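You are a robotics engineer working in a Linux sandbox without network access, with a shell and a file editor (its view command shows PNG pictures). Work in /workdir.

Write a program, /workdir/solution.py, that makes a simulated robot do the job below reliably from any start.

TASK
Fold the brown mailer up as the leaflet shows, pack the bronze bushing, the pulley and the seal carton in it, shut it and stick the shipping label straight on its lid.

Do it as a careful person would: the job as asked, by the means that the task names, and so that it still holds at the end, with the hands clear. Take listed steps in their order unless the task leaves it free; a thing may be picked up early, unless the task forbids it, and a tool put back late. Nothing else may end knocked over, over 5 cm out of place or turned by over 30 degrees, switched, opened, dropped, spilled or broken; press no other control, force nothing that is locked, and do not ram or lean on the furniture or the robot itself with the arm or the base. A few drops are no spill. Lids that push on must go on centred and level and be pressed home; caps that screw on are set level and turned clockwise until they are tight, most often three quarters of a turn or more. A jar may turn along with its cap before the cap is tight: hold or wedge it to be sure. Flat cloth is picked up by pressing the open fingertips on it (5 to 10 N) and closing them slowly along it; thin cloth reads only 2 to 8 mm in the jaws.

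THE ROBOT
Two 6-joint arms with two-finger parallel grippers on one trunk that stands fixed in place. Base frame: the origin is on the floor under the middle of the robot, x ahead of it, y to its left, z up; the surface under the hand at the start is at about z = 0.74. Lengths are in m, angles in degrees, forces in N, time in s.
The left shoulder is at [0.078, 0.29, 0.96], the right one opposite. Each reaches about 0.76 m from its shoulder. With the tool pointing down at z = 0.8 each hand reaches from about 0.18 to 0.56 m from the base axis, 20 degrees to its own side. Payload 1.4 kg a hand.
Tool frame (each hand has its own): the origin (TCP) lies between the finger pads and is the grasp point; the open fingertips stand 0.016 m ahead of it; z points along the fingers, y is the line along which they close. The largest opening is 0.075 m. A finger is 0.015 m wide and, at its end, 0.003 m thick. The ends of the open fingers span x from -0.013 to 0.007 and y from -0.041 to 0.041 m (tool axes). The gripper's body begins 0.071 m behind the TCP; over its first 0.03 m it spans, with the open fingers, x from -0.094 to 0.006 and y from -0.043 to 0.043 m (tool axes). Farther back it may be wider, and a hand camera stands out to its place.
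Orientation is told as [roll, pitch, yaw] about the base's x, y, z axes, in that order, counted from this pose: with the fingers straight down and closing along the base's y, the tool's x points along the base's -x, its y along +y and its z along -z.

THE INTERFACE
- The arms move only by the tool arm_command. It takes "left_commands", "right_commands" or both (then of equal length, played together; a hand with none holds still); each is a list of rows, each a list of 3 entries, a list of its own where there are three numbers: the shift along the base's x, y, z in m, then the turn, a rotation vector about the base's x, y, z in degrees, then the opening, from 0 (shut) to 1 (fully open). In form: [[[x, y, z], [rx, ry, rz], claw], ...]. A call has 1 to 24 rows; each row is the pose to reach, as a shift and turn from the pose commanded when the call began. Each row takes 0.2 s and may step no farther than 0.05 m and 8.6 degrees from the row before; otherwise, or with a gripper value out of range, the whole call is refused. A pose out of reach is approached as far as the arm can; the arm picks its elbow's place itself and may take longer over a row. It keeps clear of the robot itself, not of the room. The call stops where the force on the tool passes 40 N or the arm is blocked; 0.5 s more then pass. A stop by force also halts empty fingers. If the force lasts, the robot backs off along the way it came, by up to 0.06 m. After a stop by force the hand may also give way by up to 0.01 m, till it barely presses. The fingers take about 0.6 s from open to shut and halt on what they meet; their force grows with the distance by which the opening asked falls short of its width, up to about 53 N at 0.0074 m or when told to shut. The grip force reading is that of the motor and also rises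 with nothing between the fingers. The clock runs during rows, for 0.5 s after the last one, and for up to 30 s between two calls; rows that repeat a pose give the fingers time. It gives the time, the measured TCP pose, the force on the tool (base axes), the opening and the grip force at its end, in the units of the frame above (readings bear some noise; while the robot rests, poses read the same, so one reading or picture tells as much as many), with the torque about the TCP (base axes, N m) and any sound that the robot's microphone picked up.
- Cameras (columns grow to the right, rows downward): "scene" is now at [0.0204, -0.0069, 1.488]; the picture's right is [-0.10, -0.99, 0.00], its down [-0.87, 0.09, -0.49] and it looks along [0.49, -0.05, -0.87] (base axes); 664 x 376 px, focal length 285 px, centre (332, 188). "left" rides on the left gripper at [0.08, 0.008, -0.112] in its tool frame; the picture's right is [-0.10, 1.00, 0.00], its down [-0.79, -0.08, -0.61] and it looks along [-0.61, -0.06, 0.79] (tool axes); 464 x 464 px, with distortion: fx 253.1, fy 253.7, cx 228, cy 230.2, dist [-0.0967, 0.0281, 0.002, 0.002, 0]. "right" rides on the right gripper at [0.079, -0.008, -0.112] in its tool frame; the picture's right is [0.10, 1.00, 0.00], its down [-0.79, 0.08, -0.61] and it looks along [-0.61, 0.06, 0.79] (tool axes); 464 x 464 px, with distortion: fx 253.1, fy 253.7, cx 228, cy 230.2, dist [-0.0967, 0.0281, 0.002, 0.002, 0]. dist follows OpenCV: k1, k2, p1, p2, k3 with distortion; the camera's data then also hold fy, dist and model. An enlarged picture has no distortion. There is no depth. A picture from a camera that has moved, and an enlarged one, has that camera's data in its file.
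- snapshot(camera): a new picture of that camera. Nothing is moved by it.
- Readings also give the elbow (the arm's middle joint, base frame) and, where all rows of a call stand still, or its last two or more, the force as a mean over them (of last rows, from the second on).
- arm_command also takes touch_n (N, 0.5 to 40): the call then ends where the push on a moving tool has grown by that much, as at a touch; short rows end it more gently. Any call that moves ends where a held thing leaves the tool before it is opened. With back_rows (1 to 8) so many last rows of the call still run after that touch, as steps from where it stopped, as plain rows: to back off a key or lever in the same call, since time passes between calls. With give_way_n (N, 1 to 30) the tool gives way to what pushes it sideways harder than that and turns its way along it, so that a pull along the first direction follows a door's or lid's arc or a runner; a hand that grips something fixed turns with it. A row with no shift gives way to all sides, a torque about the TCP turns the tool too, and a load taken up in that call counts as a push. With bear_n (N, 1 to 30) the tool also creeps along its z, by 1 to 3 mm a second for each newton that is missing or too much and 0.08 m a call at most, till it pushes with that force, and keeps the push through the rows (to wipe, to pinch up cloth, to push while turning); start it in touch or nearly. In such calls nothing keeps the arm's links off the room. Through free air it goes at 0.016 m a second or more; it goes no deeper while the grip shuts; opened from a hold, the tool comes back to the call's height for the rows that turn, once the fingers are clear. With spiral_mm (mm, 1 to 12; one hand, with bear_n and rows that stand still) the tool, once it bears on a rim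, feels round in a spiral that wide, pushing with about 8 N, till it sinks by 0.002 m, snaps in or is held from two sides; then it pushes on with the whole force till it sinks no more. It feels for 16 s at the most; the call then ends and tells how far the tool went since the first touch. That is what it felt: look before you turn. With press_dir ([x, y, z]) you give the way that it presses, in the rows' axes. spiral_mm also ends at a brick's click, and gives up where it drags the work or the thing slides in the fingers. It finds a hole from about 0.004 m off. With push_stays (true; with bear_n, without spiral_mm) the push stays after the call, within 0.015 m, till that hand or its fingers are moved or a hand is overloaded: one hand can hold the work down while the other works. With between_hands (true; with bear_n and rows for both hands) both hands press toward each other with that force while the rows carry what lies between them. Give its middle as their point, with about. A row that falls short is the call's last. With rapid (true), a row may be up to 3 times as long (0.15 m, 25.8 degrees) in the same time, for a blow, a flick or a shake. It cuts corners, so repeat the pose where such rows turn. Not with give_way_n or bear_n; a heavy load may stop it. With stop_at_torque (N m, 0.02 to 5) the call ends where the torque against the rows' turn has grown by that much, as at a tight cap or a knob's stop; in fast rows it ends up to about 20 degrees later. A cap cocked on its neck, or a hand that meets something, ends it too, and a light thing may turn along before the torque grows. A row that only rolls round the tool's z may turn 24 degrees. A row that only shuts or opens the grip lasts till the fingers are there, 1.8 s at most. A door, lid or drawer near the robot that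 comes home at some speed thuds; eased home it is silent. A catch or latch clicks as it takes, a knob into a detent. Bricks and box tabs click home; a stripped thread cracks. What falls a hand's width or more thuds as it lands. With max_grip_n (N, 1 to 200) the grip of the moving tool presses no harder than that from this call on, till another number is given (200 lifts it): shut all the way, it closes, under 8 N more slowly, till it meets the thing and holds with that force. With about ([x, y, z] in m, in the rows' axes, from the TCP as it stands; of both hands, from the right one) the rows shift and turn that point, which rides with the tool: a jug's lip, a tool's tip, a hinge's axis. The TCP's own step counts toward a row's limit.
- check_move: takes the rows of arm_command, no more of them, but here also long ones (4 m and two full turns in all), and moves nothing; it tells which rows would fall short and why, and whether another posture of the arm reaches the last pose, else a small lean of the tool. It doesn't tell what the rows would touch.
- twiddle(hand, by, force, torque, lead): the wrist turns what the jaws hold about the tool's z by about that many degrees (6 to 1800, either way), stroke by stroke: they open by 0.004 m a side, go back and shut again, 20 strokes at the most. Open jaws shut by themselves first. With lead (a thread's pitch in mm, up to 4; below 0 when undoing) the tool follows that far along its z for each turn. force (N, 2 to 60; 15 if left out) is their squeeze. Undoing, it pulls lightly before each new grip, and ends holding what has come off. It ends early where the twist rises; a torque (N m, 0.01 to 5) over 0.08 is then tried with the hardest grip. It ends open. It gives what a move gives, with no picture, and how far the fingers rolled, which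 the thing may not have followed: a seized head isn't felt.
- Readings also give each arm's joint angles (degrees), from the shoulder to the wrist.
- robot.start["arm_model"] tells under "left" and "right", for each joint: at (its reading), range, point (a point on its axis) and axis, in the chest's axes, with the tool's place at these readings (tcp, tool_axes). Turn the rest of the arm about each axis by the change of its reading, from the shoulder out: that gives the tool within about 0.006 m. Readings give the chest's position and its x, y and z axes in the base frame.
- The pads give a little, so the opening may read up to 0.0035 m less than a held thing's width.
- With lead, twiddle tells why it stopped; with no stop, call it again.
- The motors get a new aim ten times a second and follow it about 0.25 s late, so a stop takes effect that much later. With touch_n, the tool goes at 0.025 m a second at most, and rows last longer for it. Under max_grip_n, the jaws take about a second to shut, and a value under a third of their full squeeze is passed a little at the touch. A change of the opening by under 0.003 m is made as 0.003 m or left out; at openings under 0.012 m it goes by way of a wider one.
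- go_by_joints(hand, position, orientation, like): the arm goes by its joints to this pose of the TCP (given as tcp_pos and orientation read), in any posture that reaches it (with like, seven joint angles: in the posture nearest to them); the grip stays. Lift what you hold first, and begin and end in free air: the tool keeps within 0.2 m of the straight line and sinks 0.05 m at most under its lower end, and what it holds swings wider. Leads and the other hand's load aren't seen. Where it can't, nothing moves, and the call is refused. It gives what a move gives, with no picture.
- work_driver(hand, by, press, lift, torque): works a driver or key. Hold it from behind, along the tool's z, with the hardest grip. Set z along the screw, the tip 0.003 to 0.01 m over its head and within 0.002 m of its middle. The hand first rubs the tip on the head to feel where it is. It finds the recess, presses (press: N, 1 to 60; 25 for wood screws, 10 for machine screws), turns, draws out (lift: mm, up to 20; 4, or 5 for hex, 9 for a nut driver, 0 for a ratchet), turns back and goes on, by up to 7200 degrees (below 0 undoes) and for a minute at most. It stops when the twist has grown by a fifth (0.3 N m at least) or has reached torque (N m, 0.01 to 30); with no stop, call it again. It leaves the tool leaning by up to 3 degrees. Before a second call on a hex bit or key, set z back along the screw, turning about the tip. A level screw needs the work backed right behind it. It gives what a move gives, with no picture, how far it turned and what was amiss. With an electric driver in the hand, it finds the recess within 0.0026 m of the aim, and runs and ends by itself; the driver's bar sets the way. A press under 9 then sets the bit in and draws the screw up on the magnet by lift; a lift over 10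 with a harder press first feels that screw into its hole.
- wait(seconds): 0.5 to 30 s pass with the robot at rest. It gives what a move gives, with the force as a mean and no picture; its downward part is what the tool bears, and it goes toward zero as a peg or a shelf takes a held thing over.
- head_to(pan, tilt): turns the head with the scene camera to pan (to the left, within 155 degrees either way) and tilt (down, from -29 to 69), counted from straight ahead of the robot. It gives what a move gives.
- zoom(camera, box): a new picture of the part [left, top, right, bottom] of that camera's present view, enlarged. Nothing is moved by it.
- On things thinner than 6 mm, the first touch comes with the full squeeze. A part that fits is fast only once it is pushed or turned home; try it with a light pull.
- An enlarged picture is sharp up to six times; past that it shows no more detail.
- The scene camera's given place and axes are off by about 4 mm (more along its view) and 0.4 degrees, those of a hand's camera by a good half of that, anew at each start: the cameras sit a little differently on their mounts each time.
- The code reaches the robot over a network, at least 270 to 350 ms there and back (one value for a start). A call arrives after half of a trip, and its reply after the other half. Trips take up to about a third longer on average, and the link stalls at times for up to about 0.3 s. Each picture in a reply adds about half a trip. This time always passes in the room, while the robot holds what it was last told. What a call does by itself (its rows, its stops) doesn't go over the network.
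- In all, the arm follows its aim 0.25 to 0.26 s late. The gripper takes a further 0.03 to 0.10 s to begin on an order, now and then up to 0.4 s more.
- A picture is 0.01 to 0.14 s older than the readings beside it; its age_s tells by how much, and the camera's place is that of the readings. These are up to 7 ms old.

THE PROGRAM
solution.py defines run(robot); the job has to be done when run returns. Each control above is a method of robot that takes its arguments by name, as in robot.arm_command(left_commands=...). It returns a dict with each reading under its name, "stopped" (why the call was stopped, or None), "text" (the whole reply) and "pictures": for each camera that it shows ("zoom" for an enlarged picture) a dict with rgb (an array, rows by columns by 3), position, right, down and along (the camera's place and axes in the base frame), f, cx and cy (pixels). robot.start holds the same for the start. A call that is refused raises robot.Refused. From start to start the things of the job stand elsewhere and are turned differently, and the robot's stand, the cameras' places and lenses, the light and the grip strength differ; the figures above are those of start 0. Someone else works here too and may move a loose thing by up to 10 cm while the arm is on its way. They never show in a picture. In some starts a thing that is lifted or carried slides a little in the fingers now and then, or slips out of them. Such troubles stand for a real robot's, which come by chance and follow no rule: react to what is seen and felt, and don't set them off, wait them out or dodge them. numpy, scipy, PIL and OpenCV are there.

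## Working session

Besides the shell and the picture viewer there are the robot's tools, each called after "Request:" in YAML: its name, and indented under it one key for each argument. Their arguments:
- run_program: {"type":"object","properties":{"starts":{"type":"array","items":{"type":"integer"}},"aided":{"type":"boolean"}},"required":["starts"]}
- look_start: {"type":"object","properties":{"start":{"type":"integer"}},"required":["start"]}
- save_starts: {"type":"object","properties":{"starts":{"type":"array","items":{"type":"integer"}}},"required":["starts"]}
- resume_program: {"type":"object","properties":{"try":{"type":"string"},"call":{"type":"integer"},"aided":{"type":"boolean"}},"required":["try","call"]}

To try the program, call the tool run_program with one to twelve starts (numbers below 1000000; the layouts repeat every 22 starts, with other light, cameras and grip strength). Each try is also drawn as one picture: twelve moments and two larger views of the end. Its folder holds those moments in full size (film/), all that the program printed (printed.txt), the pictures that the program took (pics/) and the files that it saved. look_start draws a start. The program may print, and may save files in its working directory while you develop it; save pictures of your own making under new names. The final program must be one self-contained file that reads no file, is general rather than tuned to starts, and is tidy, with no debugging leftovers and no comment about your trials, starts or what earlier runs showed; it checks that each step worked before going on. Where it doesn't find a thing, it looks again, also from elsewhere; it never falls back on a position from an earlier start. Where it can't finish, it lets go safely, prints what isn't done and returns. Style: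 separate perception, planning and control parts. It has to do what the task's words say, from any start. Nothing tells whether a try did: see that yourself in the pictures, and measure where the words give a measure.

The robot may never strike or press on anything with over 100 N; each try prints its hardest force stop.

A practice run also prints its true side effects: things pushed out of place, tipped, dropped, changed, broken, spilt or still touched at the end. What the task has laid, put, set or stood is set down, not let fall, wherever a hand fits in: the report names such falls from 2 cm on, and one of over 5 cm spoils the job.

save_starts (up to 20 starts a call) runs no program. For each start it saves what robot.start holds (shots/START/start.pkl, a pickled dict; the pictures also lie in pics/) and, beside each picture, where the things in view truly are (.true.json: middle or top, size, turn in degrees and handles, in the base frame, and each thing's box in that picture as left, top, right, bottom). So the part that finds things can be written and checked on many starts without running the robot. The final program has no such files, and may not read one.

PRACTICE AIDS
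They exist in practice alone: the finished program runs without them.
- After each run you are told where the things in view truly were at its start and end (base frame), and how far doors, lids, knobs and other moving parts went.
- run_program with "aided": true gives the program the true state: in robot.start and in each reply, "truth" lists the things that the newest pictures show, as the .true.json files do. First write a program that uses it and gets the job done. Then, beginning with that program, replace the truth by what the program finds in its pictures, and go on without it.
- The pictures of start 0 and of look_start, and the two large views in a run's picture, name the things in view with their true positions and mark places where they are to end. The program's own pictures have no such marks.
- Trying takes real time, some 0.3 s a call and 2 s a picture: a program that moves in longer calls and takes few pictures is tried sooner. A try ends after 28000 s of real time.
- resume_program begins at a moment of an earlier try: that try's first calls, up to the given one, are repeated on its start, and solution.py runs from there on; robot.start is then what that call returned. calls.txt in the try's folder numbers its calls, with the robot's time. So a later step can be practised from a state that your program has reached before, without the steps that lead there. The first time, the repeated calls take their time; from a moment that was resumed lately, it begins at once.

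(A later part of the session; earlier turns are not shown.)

```bash
cd /workdir && cat src/64_folds.py
```

```text
# ======================================================================================
# Planning: the folds
#
# Card springs back about half way, so every crease is bent nearly flat onto itself.
# Places on the card are given in mm of the flat blank.
# ======================================================================================

SIGN = {"left": -1, "right": 1, "front": -1, "back": 1}


def far_spots(side):
    """Where the bottom may be held down while the other hand works at one side."""
    return [(-SIGN[side] * x, y) for x in (60, 40, 20) for y in (-15, 15)]


def touch_on(mailer, panel, spot, folds, force=0.0, shapes=None):
    """A touch on a panel's outer face when the mailer has some other folds; shapes are what to keep off."""
    shape = mailer.folded(folds)
    mailers = [shape] if shapes is None else [mailer.folded(other_folds) for other_folds in shapes]
    return Touch(shape.on_panel(panel, *spot, -1.4), mailers, shape.face(panel), force)


def coming_to(touch, far=0.07):
    """Touches that bring the tool along its length to a first one."""
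    return [touch._replace(back=far * share, force=0.0) for share in (1, 0.65, 0.35, 0.15, 0)]


class Pinch(NamedTuple):
    """One finger stands on a crease, the other takes the flat flap's edge and lifts it as the tool tilts."""
    hinge: np.ndarray
    outward: np.ndarray
    length: float
    axes: np.ndarray
    tilt: float

    def aim(self, tilt, width, shift=NO_PUSH, push=NO_PUSH):
        rotation = turn(np.cross(self.outward, UP), tilt)
        return Aim(self.hinge + shift + rotation @ self.outward * width / 2, rotation @ self.axes, width, push)

    def hovering(self):
        return drawn_back(self.aim(0, JAW_SPAN, -0.007 * self.outward), 0.045)

    def leaving(self):
        return self.aim(25, self.length, 0.06 * UP)._replace(width=None)


PINCH_FORCE = 22.0
PINCHES = {  # spots on the crease, the way to the flap's edge, the flap's length
    "tuck flap": ([(-30, 214.2), (0, 214.2), (30, 214.2)], (0, 1), 57.6),
    "front wall": ([(-40, -51.7), (40, -51.7)], (0, -1), 62.9),
    "left inner wall": ([(-163, -28), (-163, 28)], (-1, 0), 62.6),
    "right inner wall": ([(163, -28), (163, 28)], (1, 0), 62.6),
}


def plan_pinch(planner, mailer, crease):
    """The hand and the pinch with which a flat flap is best bent up."""
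    spots, outward, length = PINCHES[crease]
    outward = mailer.way(*outward, 0)
    along, options = np.cross(outward, UP), []
    for tilt, hand in itertools.product((36, 44, 52), HANDS):
        ways = list(itertools.product(spots, (-1, 1), range(-30, 46, 10)))
        pinches = [Pinch(mailer.at(*spot, 2.8), outward, length * MM, leaning(side * along, lean, side * along), tilt) for spot, side, lean in ways]
        cost, number = planner.choose(
            hand, [[pinch.hovering()] + [pinch.aim(a, pinch.length + 4 * MM, 4 * MM * UP, -PINCH_FORCE * UP) for a in (-3, 20, tilt)] for pinch in pinches],
            [[mailer.folded({crease: a})] for a in (0, 0, 17, tilt - 3)], planner.idle(other(hand)),
            np.array([(way[2] / 30) ** 2 + 2000 * max(planner.belief.table.front + 0.015 - pinch.hinge[0], 0) for way, pinch in zip(ways, pinches)]),
        )
        options.append((cost + (52 - tilt) / 6, hand, pinches[number]))
    return best_option(options)


def best_option(options):
    """The hand and the plan of the cheapest of some options."""
    cost, hand, plan = min(options, key=lambda option: option[0])
    require_room(hand, cost)
    return hand, plan


def back_wall_touches(mailer):
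    """Entry, lift, swing and over-bending: the finger goes under the tuck flap and the lid to the wall."""
    start, lid, tuck = (mailer.angles[crease] for crease in ("back wall", "lid", "tuck flap"))
    brushed = {"left lid wing": 25, "left back ear": 25}

    def arc(angle):
        shape = {"back wall": max(angle, start), "lid": min(lid, 90 - angle), **(brushed if angle < 120 and start < 25 else {})}
        return touch_on(mailer, "back wall", (-72, 106), {"back wall": angle}, 0.025 * angle + 0.2, [shape])

    entry, lift = coming_to(arc(min(start - 14, 50))), []
    if start < 25:
        entry = coming_to(Touch(mailer.at(-90, 262, 6), [mailer]), 0.05)[::4]
        lift = [Touch(mailer.at(-64, 260, 6), [mailer])] + [
            touch_on(mailer, "tuck flap", (-60, 252), {"back wall": a, "lid": 0.45 * a, "tuck flap": tuck + a, **brushed}, 0.3) for a in (10, 20, 30)
        ] + [touch_on(mailer, "lid", (-70, 165), {"back wall": 42, "lid": 12, **brushed}, 0.7)]
    return [entry, lift, [arc(a) for a in (55, 70, 90, 110, 130)], [arc(a) for a in (140, 150, 158)]]


def front_wall_touches(mailer):
    """Entry, lift, swing and over-bending of the front wall."""
    start = mailer.angles["front wall"]

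    def arc(angle):
        ears = {side + " front ear": np.interp(angle, [134, 160], [0, -75]) for side in HANDS}
        shape = {"front wall": max(np.interp(angle, [30, 75, 180], [50, 75, 180]), start), **ears}
        return touch_on(mailer, "front wall", (10, -103), {"front wall": angle}, 0.026 * angle + 0.2, [shape])

    entry, lift = coming_to(arc(min(start - 14, 50))), []
    if start < 40:
        edge = -BOTTOM_Y - 63 * cos(start)
        entry = coming_to(Touch(mailer.at(10, edge - 12, 7), [mailer]), 0.05)[::4]
        lift = [Touch(mailer.at(10, edge + 10, 8), [mailer.folded({"front wall": 40})], mailer.way(0, 1, 0), 0.5), arc(30), arc(45)]
    return [entry, lift, [arc(a) for a in (60, 75, 90, 110, 130)], [arc(a) for a in (140, 150, 158)]]


def fold_reached(mailer, crease, tip):
    """The angle at which fingertips on its outer face hold a wall."""
    panel = PANELS[crease]
    rotation, shift = mailer.frames[panel.parent]
    arm = (tip - shift) @ rotation - panel.pivot
    out = arm @ np.cross(UP, panel.axis)
    return (np.arctan2(arm[2], out) / DEG + 90) % 360 - 90 + 7 * MM / np.hypot(arm[2], out) / DEG


def nudge_touches(mailer, end, x, height, goal):
    """Entry and push that set the front or the back wall at an angle; friction then holds it there."""
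    wall = end + " wall"
    start = mailer.angles[wall]
    way = np.sign(goal - start)

    def touch(angle, force=0.0):
        shape = mailer.folded({wall: angle})
        place = shape.on_panel(wall, x, SIGN[end] * (BOTTOM_Y + height), -1.4 * way)
        return Touch(place, [shape if way * (angle - start) > 0 else mailer], way * shape.face(wall), force)

    return [coming_to(touch(start - 14 * way), 0.05), [touch(start), touch((start + goal) / 2), touch(goal, 1.0)]]


def ear_touches(mailer, side, end):
    """Entry and fold of an ear."""
    ear, wall = f"{side} {end} ear", end + " wall"
    start, upright = mailer.angles[ear], mailer.angles[wall]

    def spot(out, up):
        return SIGN[side] * (90 + out), SIGN[end] * (BOTTOM_Y + up)

    first, second = (
        touch_on(mailer, ear, spot(out, 17), {ear: start - behind}, 0.0, [{}, {ear: start - give, wall: upright - 4}])
        for behind, out, give in ((38, 50, 10), (22, 42, 0))
    )
    fold = [second]
    for angle in np.linspace(start - 4, 168, int((168 - start) / 15) + 2):
        ahead = {ear: angle + np.interp(angle, [0, 70], [25, 0])}
        swayed = {**ahead, wall: np.interp(angle, [0, 50, 110, 150], [upright, 93, 93, 78])}
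        force = (0.45 * max(angle, 0) + 6) / 36 * (angle > start)
        place = spot(36, np.interp(angle, [0, 90, 150], [17, 30, 20]))
        fold.append(touch_on(mailer, ear, place, {ear: angle}, force, [ahead, swayed] if angle > 0 else [ahead]))
    return [coming_to(first), fold]


ROLL_Y = -22


def side_chain(side, outer, top, inner):
    return {side + " outer wall": outer, side + " wall top": top, side + " inner wall": inner}


def rolled_side(side):
    return {**side_chain(side, 90, 82, 98), side + " front ear": 90, side + " back ear": 90}


def roll_touches(planner, mailer, side):
    """Entry under the side's bent end, and the lift that stands the side up with its end hooked inward."""
    sign, inner = SIGN[side], side + " inner wall"
    inward, outer = mailer.way(-sign, 0, 0), mailer.angles[side + " outer wall"]
    bent = mailer.angles[inner] + mailer.angles[side + " wall top"]
    lift = []
    for *folds, spot in ((6, 2, bent + 8, 45), (14, 4, bent + 10, 45), (24, 7, 30, 44), (36, 10, 32, 41), (48, 12, 34, 37),
                         (60, 14, 36, 32), (70, 16, 36, 27), (80, 19, 36, 22), (88, 22, 36, 18)):
        if folds[0] > min(outer, 75) + 3:
            shape = side_chain(side, *folds[:2], folds[2] + np.interp(folds[0], [6, 40], [20, 0]))
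            lift.append(touch_on(mailer, inner, (sign * (163 + spot), ROLL_Y), side_chain(side, *folds), 40 / spot, [shape]))
    if outer < 8:
        edge, sloping = 163 + 62.6 * cos(bent), ATTITUDES[ATTITUDES[:, :, 2] @ inward > sin(30)]
        entry = coming_to(Touch(mailer.at(sign * (edge + 10), ROLL_Y, 7), [mailer], inward, attitudes=sloping), 0.05)[::2]
        under = mailer.at(sign * (edge - np.interp(bent, [12, 25], [5, 13])), ROLL_Y, 7)
        lift = [Touch(under, [mailer.folded(side_chain(side, 0, 0, bent + 8))], inward)] + lift
        lift[:4] = [touch._replace(attitudes=sloping) for touch in lift[:4]]
    else:
        first = touch_on(mailer, inner, (sign * 198, ROLL_Y), {})
        entry = coming_to(first._replace(place=first.place - 0.012 * first.toward), 0.05)[::2]
        lift = [first] + lift
    lift[-1] = lift[-1]._replace(attitudes=astride_attitudes(planner, mailer, side))
    return [entry, lift]


def astride_attitudes(planner, mailer, side):
    """The attitudes in which the jaws fit over a rolled side wall."""
    astride = np.array([mailer.tool((0, -sin(lean), cos(lean)), (0, camera, 0)) for lean in (0, 7, 14) for camera in (-1, 1)])
    tips = np.tile(mailer.at(SIGN[side] * 90, ROLL_Y, 24), (len(astride), 1))
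    costs = planner.costs(side, tips, astride, 0.016, [mailer.folded(rolled_side(side))], planner.idle(other(side)))[0]
    return astride[costs <= costs.min() + 2]


def astride_touches(planner, mailer, side):
    """No entry and no lift, but a place over a side wall that is rolled already."""
    return [[], [Touch(mailer.at(SIGN[side] * 90, ROLL_Y, 90), [mailer], attitudes=astride_attitudes(planner, mailer, side))]]


def roll_jaws(mailer, side, last):
    """From the lift's last aim: opening over the hooked end, pressing it level, and taking it down inside."""
    sign = SIGN[side]

    def jaws(inner, height, outer, inward=0.0, down=0.0):
        return Aim(mailer.at(sign * (inner + outer) / 2, ROLL_Y, height), last.axes, (outer - inner) * MM, mailer.way(-sign * inward, 0, -down))

    x, _, z = (last.tip - mailer.origin) @ mailer.axes / MM * [sign, 1, 1]
    over = [jaws(x, z, x + width, 1.5, 2) for width in (12, 24, 36)]
    level = [jaws(78, 76, 112, 1.5, 4), jaws(78, 69, 112, 1.5, 5), jaws(77, 62, 112, 1.5, 5)]
    down = [jaws(72, 54, 110, 0, 3), jaws(68, 44, 108, 0, 2), jaws(68, 30, 104, 0, 2), jaws(68, 18, 101, 0, 2), jaws(68, 9, 100, 0, 3), jaws(72, 8, 100, 0, 2)]
    return over, level, down, [jaws(74, 95, 104)]


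def rehook(mailer, side, axes):
    """Tilted jaws that come astride a side which has sprung open again, and stand it up."""
    sign, outer, aims = SIGN[side], side + " outer wall", []
    for angle, tilt in [(angle, 118 - angle) for angle in np.linspace(min(mailer.angles[outer], 90) - 8, 89, 4)] + [(89, 0)]:
        rotation = turn(mailer.way(0, sign, 0), tilt)
        place = mailer.folded({outer: angle}).on_panel(outer, sign * 146, ROLL_Y, -1.4)
        aims.append(Aim(place + rotation @ mailer.way(-sign * 0.018, 0, 0), rotation @ axes, 0.036))
    return aims


def wall_grip(mailer, x, camera, lean, push=NO_PUSH):
    """Open jaws astride the front wall."""
    return Aim(mailer.at(x, -BOTTOM_Y, 40), mailer.tool((sin(lean), 0, cos(lean)), (camera, 0, 0)), 0.04, push)


def plan_shift(planner, mailer, stand):
    """The hand and the aims that take the mailer to a stand by its front wall."""
    swing, start = wrap(stand.yaw - mailer.yaw), mailer.folded({"front wall": 90})
    stages = [start.moved(mailer.origin[:2] + share * (stand[:2] - mailer.origin[:2]), mailer.yaw + share * swing)
              for share in np.linspace(0, 1, int(abs(swing) / 10) + 2)]
    sequences = [[wall_grip(stage, *way) for stage in stages] for way in itertools.product((-40, -25, 25, 40), (-1, 1), (-35, -20, 0, 20, 35))]
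    options = []
    for hand in HANDS:
        cost, number = planner.choose(hand, sequences, [[stage] for stage in stages], planner.idle(other(hand)))
        options.append((cost, hand, sequences[number]))
    return best_option(options)


def plan_wall_hold(planner, mailer, hand, others):
    """A grip on the front wall that keeps the box still while the other hand works at the lid."""
    force = 10.0 if mailer.at(0, -BOTTOM_Y, 0)[0] > planner.belief.table.front else 2.0
    grips = [wall_grip(mailer, SIGN[hand] * x, camera, SIGN[hand] * lean, -force * UP)
             for x, camera, lean in itertools.product((28, 45), (-1, 1), (0, 12, 24, 36))]
    cost, number = planner.choose(hand, [[grip._replace(width=0.03), clear_of(grip)] for grip in grips], [[mailer]] * 2, others)
    require_room(hand, cost, 600)
    return grips[number]


def plan_twist(planner, hand, flap, stages, pushes, ways, others):
    """Aims for jaws on a flap's edge: coming, turning it through stages, letting go. Ways are spots and slants of the grip."""
    stages, pushes = stages[:1] + stages, [NO_PUSH] + pushes

    def sequence(spot, slant, camera):
        aims = []
        for number, (stage, push) in enumerate(zip(stages, pushes)):
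            rotation = stage.frames[flap][0]
            out, across = rotation @ [sin(slant), cos(slant), 0], rotation @ [cos(slant), -sin(slant), 0]
            tip = stage.on_panel(flap, *spot) + (0.04 * out if number == 0 else 0)
            aims.append(Aim(tip, tool_axes(-out, camera * across), 0.03 if number < 2 else 0.006, push))
        return aims

    sequences = [sequence(*way, camera) for way in ways for camera in (-1, 1)]
    cost, number = planner.choose(hand, sequences, [[stage] for stage in stages], others)
    require_room(hand, cost)
    return sequences[number]


def plan_tuck(planner, mailer, hand, others, top=138):
    """The twist that over-bends the tuck flap against the lid."""
    tuck, lid = mailer.angles["tuck flap"], mailer.angles["lid"]
    stages = [mailer.folded({"tuck flap": tuck + share * (top - tuck), "lid": lid + min(1, 1.3 * share) * (-72 - lid)})
              for share in np.linspace(0, 1, 9)]
    pushes = [-stage.face("lid") * 0.5 * min(number, 5) for number, stage in enumerate(stages)]
    ways = [((SIGN[hand] * x, 247.8), SIGN[hand] * slant) for x in (-15, 0, 20) for slant in (30, 38, 45, 52, 60)]
    return plan_twist(planner, hand, "tuck flap", stages + [mailer.folded({"tuck flap": 71, "lid": lid - 3})], pushes + [NO_PUSH], ways, others)


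def plan_wing(planner, mailer, side, others, top=106):
    """The twist that gives a wing its first fold; a finger that pushed on the flat wing would bend the lid instead."""
    wing, lid = side + " lid wing", mailer.angles["lid"]
    angles = [*np.linspace(mailer.angles[wing], top, 8), 54]
    stages = [mailer.folded({wing: angle, "lid": lid if number == 0 else min(lid, -15)}) for number, angle in enumerate(angles)]
    ways = [((SIGN[side] * (130 - 17 * sin(slant)), 188 - 17 * cos(slant)), SIGN[side] * slant) for slant in (30, 40, 50, 60, 70, 80)]
    return plan_twist(planner, side, wing, stages, [NO_PUSH] * len(stages), ways, others)


def wing_touches(mailer, side):
    """Entry behind a half-folded wing, and the stroke that presses it flat on the lid, which sways and gives."""
    wing = side + " lid wing"
    start, lid, spot = mailer.angles[wing], mailer.angles["lid"], (SIGN[side] * 123, 164)
    first, second = (touch_on(mailer, wing, spot, {wing: start - behind}, shapes=[{}, {"lid": lid + 6}]) for behind in (30, 12))
    fold = [second]
    for angle in [*np.linspace(start + 8, 135, 6), 150, 163, 172, 174]:
        sway = np.interp(angle, [start, start + 20, 105, 135, 150, 163, 172, 174], [lid, lid + 7, lid, lid - 7, *(min(lid - 12, -36) - np.array([0, 7, 14, 18]))])
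        ahead = {wing: min(angle, 172), "lid": sway}
        fold.append(touch_on(mailer, wing, spot, ahead, (0.4 * angle + 30) / 41))
    return [coming_to(first), fold]


def astride_lid(mailer, camera, lean, lid, tuck, tuck_force=0.0, lid_force=0.0):
    """One fingertip on the tuck flap and the other on the lid."""
    shape = mailer.folded({"lid": lid, "tuck flap": tuck})
    down_flap = np.interp(lid, [0, 30, 66, 72, 80, 90], [24, 36, 35, 26, 12, -5])
    front = shape.on_panel("tuck flap", 0, 214.2 + down_flap, -1.4 - np.interp(lid, [70, 78], [0, 5]))
    rear, least = shape.on_panel("lid", 0, 168.6, -1.4), np.interp(lid, [0, 30, 31], [10, 0, -30])
    if rear[2] < front[2] + 0.058 * sin(least):
        rear = front + 0.058 * mailer.way(0, cos(least), sin(least))
    across = mailer.way(1, 0, 0)
    along = np.cross(unit(rear - front), across)
    axes = tool_axes(along * cos(lean) - across * sin(lean), camera * (across * cos(lean) + along * sin(lean)))
    return Aim((front + rear) / 2, axes, np.linalg.norm(rear - front), tuck_force * shape.face("tuck flap") + lid_force * shape.face("lid"))


def plan_shut(planner, mailer):
    """The hand and the aims that swing the lid down while they steer the tuck flap in behind the front wall."""
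    lid, tuck = mailer.angles["lid"], mailer.angles["tuck flap"]
    stages = [(-12, tuck, 0.3, 0), (5, tuck + 3, 0.5, 0), (18, tuck + 8, 1, 0), (29, 84, 2, 0), (37, 92, 2.8, 0), (44, 101, 3.2, 1),
              (50, 108, 3.5, 2.5), (54, 112, 3.5, 3), (59, 112, 3.5, 3), (64, 110, 3.5, 3), (69, 106, 3, 4), (74, 102, 1, 4.5), (82, 97, 0, 5)]
    stages = [(lid, tuck, 0, 0)] + [stage for stage in stages if stage[0] > min(lid + 8, 50)]
    shapes = [[mailer.folded({"lid": stage[0], "tuck flap": stage[1]})] for stage in stages]
    ways = list(itertools.product((-1, 1), (-30, -20, -10, 0, 10, 20, 30)))
    sequences = [[astride_lid(mailer, *way, *stage) for stage in stages] for way in ways]
    loose = [[aim._replace(tip=aim.tip + 4 * MM * UP, width=aim.width + 4 * MM, push=NO_PUSH) for aim in aims[::3]] for aims in sequences]
    options = []
    for hand in HANDS:
        cost, number = planner.choose(hand, loose, shapes[::3], planner.idle(other(hand)), np.array([(lean / 30) ** 2 for _, lean in ways]))
        options.append((cost, hand, sequences[number]))
    return best_option(options)


def press_touches(mailer):
    """Entry and push that press the nearly shut lid home."""
    lid = min(mailer.angles["lid"], 80)
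    first = touch_on(mailer, "lid", (0, 200), {"lid": lid - 8}, shapes=[{}])
    push = [touch_on(mailer, "lid", (0, 200), {"lid": angle, "tuck flap": 182 - angle}, force) for angle, force in ((lid, 1), (84, 4), (90, 10))]
    return [coming_to(first, 0.04)[::2], push]


# ======================================================================================
# Planning: the parts and the label
# ======================================================================================

SLOTS = {CARTON: -5, PULLEY: 47, BUSHING: -57}  # where the parts lie along the box, in mm


class Carry(NamedTuple):
    take: Aim
    put: Aim
    width: float


def part_grips(places, headings, lean, width):
    """Grips on a part that lies at places, with the wrist and the camera leaning toward headings."""
    grips = []
    for place, heading in itertools.product(places, headings):
        axes = leaning((cos(heading), sin(heading)), lean, (cos(heading), sin(heading)))
        grips.append(Aim(place + 8 * MM * axes[:, 2] * [1, 1, 0] + (2 + 7 * sin(lean)) * MM * UP, axes, width))
    return grips


def plan_carry(planner, name, places, opening):
    """How the left hand takes a part and sets it down at one of some places, leaning as little as it can."""
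    sighting, mailer, options = planner.belief.things[name], planner.belief.mailer(), []
    ways = [(np.arange(0, 360, 15), 2 * SHAPES[name][:, 0].max())]
    if name == CARTON:
        ways = [(sighting.yaw + np.array([0, 180]), 0.04), (sighting.yaw + np.array([90, 270]), 0.05)]
    for lean, (headings, width) in itertools.product((0, 12, 20, 28, 36, 44, 50), ways):
        takes, puts = part_grips([sighting.place], headings, lean, 0.07), part_grips(places, range(0, 360, 10), lean, width + opening)
        take_cost, take = planner.choose("left", [[raised(aim, 3 * MM), drawn_back(aim, 0.08)] for aim in takes], [[mailer]] * 2)
        if take_cost < 1000:
            put_cost, put = planner.choose("left", [[raised(aim, 2 * MM), drawn_back(aim, 0.08)] for aim in puts], [[mailer]] * 2)
            options.append((take_cost + put_cost + (lean / 8) ** 2, "left", Carry(takes[take], puts[put], width)))
    return best_option(options or [(np.inf, "left", None)])[1]


def is_packed(sighting, mailer):
    return (np.abs((sighting.place - mailer.origin) @ mailer.axes)[:2] < [0.08, 0.045]).all()


LID_TOP = 66.0
LABEL_X = 20.0  # the label's middle lies so far to the right on the lid
LABEL_STRIP = 70 / 3  # the label bends in about so many mm


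def label_grip(label, along, free, skew, lean, camera):
    """The grip on a label's near edge when a line across it lies flat and some length of it rises to the fingertips."""
    slope = turn(UP, label.yaw) @ turn((1, 0, 0), lean - 90)
    axes = tool_axes(slope @ [sin(skew), cos(skew), 0], camera * slope @ [cos(skew), -sin(skew), 0])
    return Aim(label.at((0, along * MM, 0)) - free * MM * slope[:, 1], axes, 0.03)


def label_place(mailer):
    return Sighting(mailer.at(LABEL_X, 0, LID_TOP), mailer.yaw, 1.0)


def laying(mailer, skew, lean, camera):
    """Aims that lay the label on the lid from its far edge on."""
    return [label_grip(label_place(mailer), 35 - n * LABEL_STRIP, 57 - n * LABEL_STRIP, skew, lean, camera)._replace(width=0.0) for n in range(3)]


def slipping_off(mailer, last):
    """Aims that draw the opened fingers off the laid label's near edge."""
    return [last._replace(tip=last.tip + mailer.way(*way), width=0.012) for way in ((0, -0.03, 0.016), (0.03, -0.03, 0.04))]


def dabs(planner, mailer):
    """Aims with which the left fingertips press the label on all over."""
    places = [mailer.at(LABEL_X + x, y, LID_TOP) for x, y in ((0, 0), (24, 22), (24, -2), (24, -25), (0, -25), (-24, -25), (-24, -2), (-24, 22))]
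    axes = planner.hold("left", places[1:2], 5, [mailer], None).axes
    return [Aim(tips_for(Touch(place, None, -UP), axes), axes, 0.0) for place in places]


def plan_label(planner, mailer):
    """The right hand's grip on the label in its feeder, and the skew, lean and camera side for laying it."""
    label, options = planner.belief.things[LABEL], []
    for skew, camera in itertools.product((0, -10, 10, -20, 20, -30, 30), (1, -1)):
        leans = np.array([45, 52, 60])
        takes = [label_grip(label, -22, 0, skew, lean, camera) for lean in leans]
        take_cost, take = planner.choose("right", [[aim, drawn_back(aim, 0.04), raised(aim, 0.06)] for aim in takes], [[mailer]] * 3, None, (leans - 45) / 10)
        lays = [[raised(aim, 6 * MM) for aim in laying(mailer, skew, lean, camera)] for lean in leans]
        lays = [aims + slipping_off(mailer, aims[-1]) for aims in lays]
        lay_cost, lay = planner.choose("right", lays, [[mailer]] * 5, None, np.abs(leans - 52) / 10)
        options.append((take_cost + lay_cost + (skew / 12) ** 2, "right", (takes[take], (skew, leans[lay], camera))))
    return best_option(options)[1]
```

```bash
cd /workdir && cat src/62_strokes.py src/66_hands.py; cat tmp/dbg.py
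```

```text
# ======================================================================================
# Planning: attitudes and ways of the hands
# ======================================================================================


class Touch(NamedTuple):
    """A waypoint of a stroke of the shut fingertips, which leaves the tool's attitude to the planner."""
    place: np.ndarray
    mailers: list  # the shapes that the mailer may have by then
    toward: np.ndarray = NO_PUSH  # the way in which the fingertips face the card
    force: float = 0.0
    back: float = 0.0  # how far the tool is drawn back along its length
    attitudes: np.ndarray = None  # the only tool axes allowed


def sample_attitudes(count=110, steepest=72):
    """Tool axes spread evenly over all leans and rolls."""
    leans = np.degrees(np.arccos(np.linspace(1, cos(steepest), count)))
    return np.array([
        leaning((cos(137.5 * n), sin(137.5 * n)), lean, (cos(roll), sin(roll)))
        for n, lean in enumerate(leans) for roll in range(0, 360, 18)
    ])


ATTITUDES = sample_attitudes()
NEARBY_TURNS = Rotation.from_rotvec(np.random.default_rng(0).normal(0, 5 * DEG, (200, 3))).as_matrix()


def tips_for(touch, axes):
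    """The fingertips' middle when their leading corner is at a touch's place."""
    lead = np.tanh(3 * touch.toward @ axes)
    corner = np.stack([1.5 + 5.5 * lead[..., 0], 3 * lead[..., 1], np.full(lead.shape[:-1], touch.back / MM)], -1) * MM
    return touch.place - (axes @ corner[..., None])[..., 0]


def shortfall(room, scale):
    """A cost that grows with the room that is missing, at the worst place and at all of them."""
    missing = (np.minimum(room, 0) / scale) ** 2
    return 0.7 * missing.max(-1) + 0.3 * missing.sum(-1)


def padded(balls):
    """Balls of an arm, grown by their share of the gap that the two arms keep."""
    return np.concatenate([balls[..., :3], balls[..., 3:] + np.minimum(1.4 * balls[..., 3:], 0.02)], -1)


def strain(chain, joints, push):
    """The cost of a push: the soft joints have to be commanded far beyond their posture."""
    bend = chain.push_torques(joints, push) / SERVO_STIFFNESS
    commanded = chain.balls(joints + bend, 0.0)[:-12]
    return ((np.linalg.norm(bend) / (15 * DEG)) ** 2 + shortfall(room_to_body(commanded), 2.5 * MM)
            + (max(4 - chain.margin(joints + bend), 0) / 1.5) ** 2)


def clear_of(aim):
    """Where a hand waits before it takes an aim, and after it."""
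    return raised(drawn_back(aim, 0.05), 0.02)._replace(push=NO_PUSH)


def require_room(hand, cost, limit=150):
    if cost > limit:
        raise Failure(f"the {hand} hand has no room for its work")


class Planner:
    """Finds attitudes and ways that keep an arm within its reach and off everything that it is not to touch."""

    def __init__(self, arms, belief):
        self.arms, self.belief = arms, belief
        self.target = None  # the thing that a hand is to come close to

    def obstacles(self):
        """Balls that fill what stands on the table."""
        balls = [np.zeros(4)]
        for name, sighting in self.belief.things.items():
            if name == LABEL:
                rows = (0.025, 0.05, 0.085) if name == self.target else (-0.02, 0.01, 0.05, 0.085)
                balls += [np.r_[sighting.at((x, y, -0.023)), 0.022 if name == self.target else 0.03] for x in (-0.04, 0, 0.04) for y in rows]
            elif name != self.target:
                balls.append(np.r_[sighting.place, 0.008 if sighting.place[2] > TABLE_Z + MM else 0.025])
        return np.array(balls)

    def idle(self, hand):
        """The balls of an arm at rest."""
        return self.swept(hand, [rest_aim(hand)])

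    def costs(self, hand, tips, axes, width, mailers, others=None, caution=1.0, leeway=0.0):
        """How bad poses are (under 1: good, over 20: unfit), and their joint readings.

        Caution multiplies the room that the hand keeps behind its fingertips; leeway is more room all round, for each pose.
        """
        arm = self.arms[hand]
        others = self.arms[other(hand)].balls() if others is None else others
        joints = arm.postures(tips, axes)
        margins = arm.chain.margin(joints)
        costs, fit = np.full(len(tips), np.inf), margins > 3
        if not fit.any():
            return costs, joints
        shape = hand_balls(width)
        spare, leeway = caution * np.clip(0.12 * (-shape[:, 2] - 4 * MM), 0, 8 * MM), np.broadcast_to(leeway, len(tips))[:, None]
        costs[fit] = (np.maximum(14 - margins[fit], 0) / 4) ** 2 + 0.5 * (1 + axes[fit, 2, 2])
        balls, links = carried(shape, tips[fit], axes[fit]), arm.chain.link_balls(joints[fit])
        numbers = np.flatnonzero(fit)

        def add(cost):
            """Add to the costs, and drop the poses that have become hopeless."""
            nonlocal numbers, balls, links
            costs[numbers] += cost
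            keep = costs[numbers] < 40 + 2 * costs[numbers].min()
            costs[numbers[~keep]] += 1000
            numbers, balls, links = numbers[keep], balls[keep], links[keep]

        def forward():
            return np.concatenate([balls, links[:, :5]], 1)

        def large():
            return np.concatenate([balls[:, shape[:, 3] > 5 * MM], links], 1)

        add(shortfall(balls[..., 2] - balls[..., 3] - 2 * spare / caution - leeway[numbers] - TABLE_Z, 3 * MM) + shortfall(room_to_body(forward()), 4 * MM)
            + shortfall(self.belief.table.back - 0.01 - large()[..., 0] - large()[..., 3], 5 * MM)
            + shortfall(np.linalg.norm(links[:, 5:, :3] - balls[:, -1:, :3], axis=2) - 0.085, 5 * MM))
        rods = [ends @ np.swapaxes(axes[numbers], 1, 2) + tips[numbers, None] for ends in hand_rods(width)]
        add(np.max([shortfall(-m.pierced(*rods), 1.5 * MM) for m in mailers], 0))
        spares = np.r_[spare, [caution * 8 * MM] * 5] + leeway[numbers]
        add(np.max([shortfall(m.distance(forward()[..., :3]) - forward()[..., 3] - spares, 3 * MM) for m in mailers], 0))
        add(shortfall(gaps(padded(large()), padded(others[others[:, 3] > 5 * MM])), 5 * MM))
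        add(shortfall(gaps(forward(), self.obstacles()) - np.maximum(leeway[numbers], 12 * MM), 3 * MM))
        return costs, joints

    def choose(self, hand, sequences, shapes, others=None, penalties=0.0):
        """The cost and the number of the best of some sequences of aims, at whose stages the mailer has given shapes."""
        worst = np.zeros(len(sequences))
        for aims, mailers in zip(zip(*sequences), shapes):
            tips, axes, widths, _ = map(np.array, zip(*aims))
            costs, joints = self.costs(hand, tips, axes, widths.max(), mailers, others)
            costs += [strain(CHAINS[hand], q, aim.push) if aim.push.any() and cost < 100 else 0 for aim, q, cost in zip(aims, joints, costs)]
            worst = np.maximum(worst, costs)
        return (worst + penalties).min(), int((worst + penalties).argmin())

    def stroke(self, hand, phases, others=None):
        """The aims of the best way through the touches, phase by phase."""
        total, postures, history = np.zeros(1), None, []
        for touch in sum(phases, []):
            axes = ATTITUDES if touch.attitudes is None else touch.attitudes
            tips = tips_for(touch, axes)
            costs, joints = self.costs(hand, tips, axes, 0.0, touch.mailers, others)
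            best = np.argsort(costs)[:min(500, (costs < 1000).sum())]
            if len(best) == 0:
                raise Failure(f"the {hand} hand finds no way to {np.round(touch.place, 3)}")
            steps = np.zeros((1, len(best))) if postures is None else cdist(postures, joints[best]) / DEG
            steps = (steps / 22) ** 2 + (np.maximum(steps - 28, 0) / 4) ** 2
            ways = total[:, None] + steps
            total, postures = ways.min(0) + costs[best], joints[best]
            history.append((axes[best], ways.argmin(0), costs[best], tips[best], touch))
        aims, worst, index = [], 0.0, total.argmin()
        for axes, before, costs, tips, touch in history[::-1]:
            aims.append(Aim(tips[index], axes[index], 0.0, touch.force * touch.toward))
            worst, index = max(worst, costs[index]), before[index]
        require_room(hand, worst)
        return [[aims.pop() for _ in phase] for phase in phases]

    def swept(self, hand, aims):
        """The larger balls that an arm fills on its way through aims."""
        arm = self.arms[hand]
        balls = np.vstack([arm.balls(arm.postures(aim.tip, aim.axes), aim.width) for aim in aims])
        return balls[balls[:, 3] > 5 * MM]

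    def hold(self, hand, places, force, mailers, others):
        """The best way to hold the card down at one of some places while the other arm works."""
        chain, options = CHAINS[hand], []

        def rate(place, axes, count):
            tips = tips_for(Touch(place, None, -UP), axes)
            costs, joints = self.costs(hand, tips, axes, 0.0, mailers, others, 1.8)
            best = np.argsort(costs)[:min(count, (costs < 1000).sum())]
            costs = costs[best] + self.costs(hand, tips[best] - 0.05 * axes[best, :, 2] + 0.02 * UP, axes[best], 0.0, mailers[:1], None, 1.8)[0]
            for cost, index in zip(costs, best):
                options.append((cost + strain(chain, joints[index], -force * UP), place, Aim(tips[index], axes[index], 0.0)))
            options.sort(key=lambda option: option[0])

        for place in places:
            rate(place, ATTITUDES[ATTITUDES[:, 2, 2] < -cos(52)], 30)
        for _, place, aim in options[:4]:
            rate(place, NEARBY_TURNS @ aim.axes, 10)
        require_room(hand, options[0][0] if options else np.inf, 600)
        return options[0][2]

    def route(self, hand, aim):
        """Aims between which the arm can swing joint by joint from where it is to another aim."""
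        arm, mailers = self.arms[hand], [self.belief.mailer(), self.belief.mailer(self.belief.seen)]
        here, width = arm.aim(), max(aim.width or 0.0, arm.width)
        start, goal = arm.row.wanted, arm.joints_for(aim.tip, aim.axes)
        if goal is None:
            raise Failure(f"the {hand} hand cannot reach {np.round(aim.tip, 3)}")

        def rate(joints):
            tips, axes = arm.poses(joints)
            apart = np.minimum(np.linalg.norm(tips - here.tip, axis=1), np.linalg.norm(tips - aim.tip, axis=1))
            costs = self.costs(hand, tips, axes, width, mailers, leeway=np.clip(0.25 * apart, 0.002, 0.03))[0]
            return np.clip(costs - 1.5, 0, 500)

        def edge_cost(first, second):
            return rate(np.linspace(first, second, 3 + int(np.abs(second - first).max() / (4 * DEG)))[1:-1]).sum()

        if edge_cost(start, goal) < 0.3:
            return [aim]
        handy = [ready_aim(hand)] + [shifted(end, far) for end in (here, aim) for shifted in (raised, drawn_back) for far in (0.04, 0.08, 0.14)]
        handy = np.array([arm.postures(point.tip, point.axes) for point in handy])
        random = np.random.default_rng(0)
        scattered = start + random.uniform(size=(200, 1)) * (goal - start) + random.normal(size=(200, 6)) * [18, 20, 22, 22, 22, 12] * DEG
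        handy, scattered = (joints[arm.chain.margin(joints) > 6] for joints in (handy, scattered))
        postures = np.vstack([start, goal, handy, scattered[rate(scattered) == 0][:40]])
        tips, axes = arm.poses(postures)
        return [Aim(tips[number], axes[number], aim.width) for number in cheapest_path(postures, edge_cost)[1:-1]] + [aim]


def cheapest_path(postures, edge_cost, patience=150):
    """The numbers of the postures on the best way from the first to the second; edges are rated as they come up."""
    weights = 0.3 + cdist(postures, postures, "chebyshev") / (40 * DEG)
    rated = np.zeros(weights.shape, bool)
    while True:
        before = dijkstra(np.where(rated | (rated.sum() < 2 * patience), weights, np.inf), indices=0, return_predecessors=True)[1]
        path = [1]
        while path[0] != 0:
            path.insert(0, before[path[0]])
        unrated = [(a, b) for a, b in zip(path, path[1:]) if not rated[a, b]]
        if not unrated:
            return path
        for a, b in unrated:
            weights[a, b] = weights[b, a] = weights[a, b] + edge_cost(postures[a], postures[b])
            rated[a, b] = rated[b, a] = True


# ======================================================================================
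# Control: what the hands do
# ======================================================================================


class Hands:
    def __init__(self, rig, planner):
        self.rig, self.planner, self.arms = rig, planner, rig.arms
        self.gripping = set()
        self.holder = None

    def travel(self, hand, aim, hold=0):
        self.rig.swing({hand: self.planner.route(hand, aim)}, hold)

    def retire(self):
        """Take both hands out of the picture, the one that held the work last."""
        for hand in sorted(HANDS, key=lambda hand: hand == self.holder):
            if np.linalg.norm(self.arms[hand].aim().tip - rest_aim(hand).tip) > 0.03:
                self.travel(hand, rest_aim(hand))
            if self.arms[hand].adrift:
                self.rig.resync(hand)
        self.holder = None

    def enter(self, hand, aims):
        """Travel to the first aim and go on through the others to the last, which is next to the card."""
        self.travel(hand, aims[0])
        if len(aims) > 2:
            self.rig.move(hand, *aims[1:-1])
        self.rig.approach(hand, aims[-1])

    def follow(self, hand, aims, stride=1, limit=0.02, step=10 * MM, blocked=np.inf):
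        """Go through aims, taking out after every few what the soft arm has lagged. Returns the last correction."""
        offset = NO_PUSH
        for start in range(0, len(aims), stride):
            part = aims[start:start + stride]
            self.rig.move(hand, *[aim._replace(tip=aim.tip + offset) for aim in part], step=step, hold=1, may_slip=3)
            lag = part[-1].tip - self.arms[hand].pose()[0]
            if np.linalg.norm(lag) > blocked:
                raise Failure(f"the {hand} hand is held up")
            offset = offset + 0.7 * lag
            offset = offset * min(1, limit / max(np.linalg.norm(offset), 1e-9))
        return offset

    def press_to(self, hand, aim, way):
        """Push on along a way till the fingertips have got as far as an aim."""
        beyond = 0.0
        for _ in range(4):
            lag = (aim.tip - self.arms[hand].pose()[0]) @ way
            if lag < 1.5 * MM or beyond > 0.02:
                return
            beyond += lag
            self.rig.move(hand, aim._replace(tip=aim.tip + beyond * way), step=4 * MM, hold=2)

    def retrace(self, hand, aims, away=None):
        """Go back through aims without pushing, then away, by default along the tool."""
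        aims = [aim._replace(push=NO_PUSH) for aim in aims[::-1]]
        self.rig.move(hand, *aims, step=12 * MM, hold=1)
        self.withdraw(hand, -0.06 * aims[-1].axes[:, 2] if away is None else away)

    def withdraw(self, hand, way, *first):
        """After some first aims, go as much of a way as the arm's reach allows."""
        aim = self.arms[hand].aim()
        shares = [share for share in (1, 0.8, 0.6, 0.4, 0.2) if self.arms[hand].joints_for(aim.tip + share * way, aim.axes) is not None]
        self.rig.move(hand, *first, Aim(aim.tip + max(shares, default=0) * way))

    def hover(self, hand, aim):
        self.travel(hand, clear_of(aim))

    def hold_down(self, hand, aim, force):
        self.holder = hand
        self.rig.move(hand, raised(aim, 7 * MM), hold=1)
        self.rig.move(hand, aim, Aim(push=-force * UP), step=4 * MM, hold=1)

    def relax(self, hand):
        """Stop pushing, and stay where the fingertips have got to."""
        self.rig.move(hand, Aim(self.arms[hand].pose()[0]), hold=2, may_slip=3)

    def ease(self, hand):
        """Take the sideways strain out of a hand that presses on something, so that it drags nothing as it leaves."""
        arm = self.arms[hand]
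        aim = arm.aim()
        tip, axes = arm.pose()
        return [Aim(tip, axes, None, aim.push), Aim(tip, axes, None, aim.push), Aim(), Aim(tip + 8 * MM * UP)]

    def let_go(self, hand):
        aim = self.arms[hand].aim()
        self.withdraw(hand, clear_of(aim).tip - aim.tip, *self.ease(hand))

    def grip(self, hand, force, width=0.0, push=NO_PUSH):
        """Shut the fingers with a force. Returns their opening."""
        self.gripping.add(hand)
        self.rig.move(hand, Aim(width=width, push=push), hold=8, max_grip_n=force)
        return self.arms[hand].width

    def open(self, hand, width, push=NO_PUSH):
        self.rig.move(hand, Aim(width=width, push=push), hold=2, may_slip=1, max_grip_n=200)
        self.gripping.discard(hand)

    def release(self, hand, width=0.04):
        """Stop pushing, open the fingers and draw them back."""
        self.relax(hand)
        self.open(hand, width)
        self.withdraw(hand, -0.06 * self.arms[hand].aim().axes[:, 2])

    def back_out(self, hand):
        """Get a hand clear of the work from wherever it has come to be."""
        aim = Aim(*self.arms[hand].pose())
        if aim.tip[2] < TABLE_Z + 0.2:
            for goal in (raised(drawn_back(aim, 0.06), 0.015), raised(aim, 0.05)):
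                with contextlib.suppress(Failure):
                    self.rig.move(hand, aim, goal, hold=1)
                    return

    def recover(self):
        """Let go and bring both arms to rest after a move has gone wrong."""
        order = sorted(HANDS, key=lambda hand: hand == self.holder)
        for hand in order:
            if hand in self.gripping:
                with contextlib.suppress(Failure):
                    self.open(hand, min(self.arms[hand].width + 0.015, JAW_SPAN))
            self.back_out(hand)
        for hand in order:
            for _ in range(3):
                try:
                    self.travel(hand, rest_aim(hand), hold=2)
                    self.rig.resync(hand)
                    break
                except Failure:
                    self.back_out(hand)
m=job.mailer; P=job.planner; print({SHORT(k):round(v) for k,v in m.angles.items() if abs(v)>3}, m.origin, m.yaw)
for side in HANDS:
  wing=side+' lid wing'; sg=SIGN[side]; arm=job.rig.arms[side]
  for lid in (-30,-15):
    for slant in (20,35,50,65,80):
      for cam in (-1,1):
        row=[]
        for a in (0,25,50,75,105):
            st=m.folded({wing:a,'lid':lid,'left lid wing':93} if side=='right' else {wing:a,'lid':lid}); R=st.frames[wing][0]; s_=sg*slant
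            out,ac=R@[sin(s_),cos(s_),0],R@[cos(s_),-sin(s_),0]; tip=st.on_panel(wing,sg*(130-17*sin(slant)),188-17*cos(slant)); ax=tool_axes(-out,cam*ac)
            c,j=P.costs(side,tip[None],ax[None],.006,[st],P.idle(other(side))); mg=np.minimum(j[0]-arm.chain.limits[:,0],arm.chain.limits[:,1]-j[0])/DEG
            row.append('%4.0f(J%d %3.0f)'%(min(c[0],999),np.nanargmin(mg)+1 if not np.isnan(mg).all() else 0,np.min(mg)))
        builtins.print(side,lid,slant,cam,*row)
sys.exit()
```

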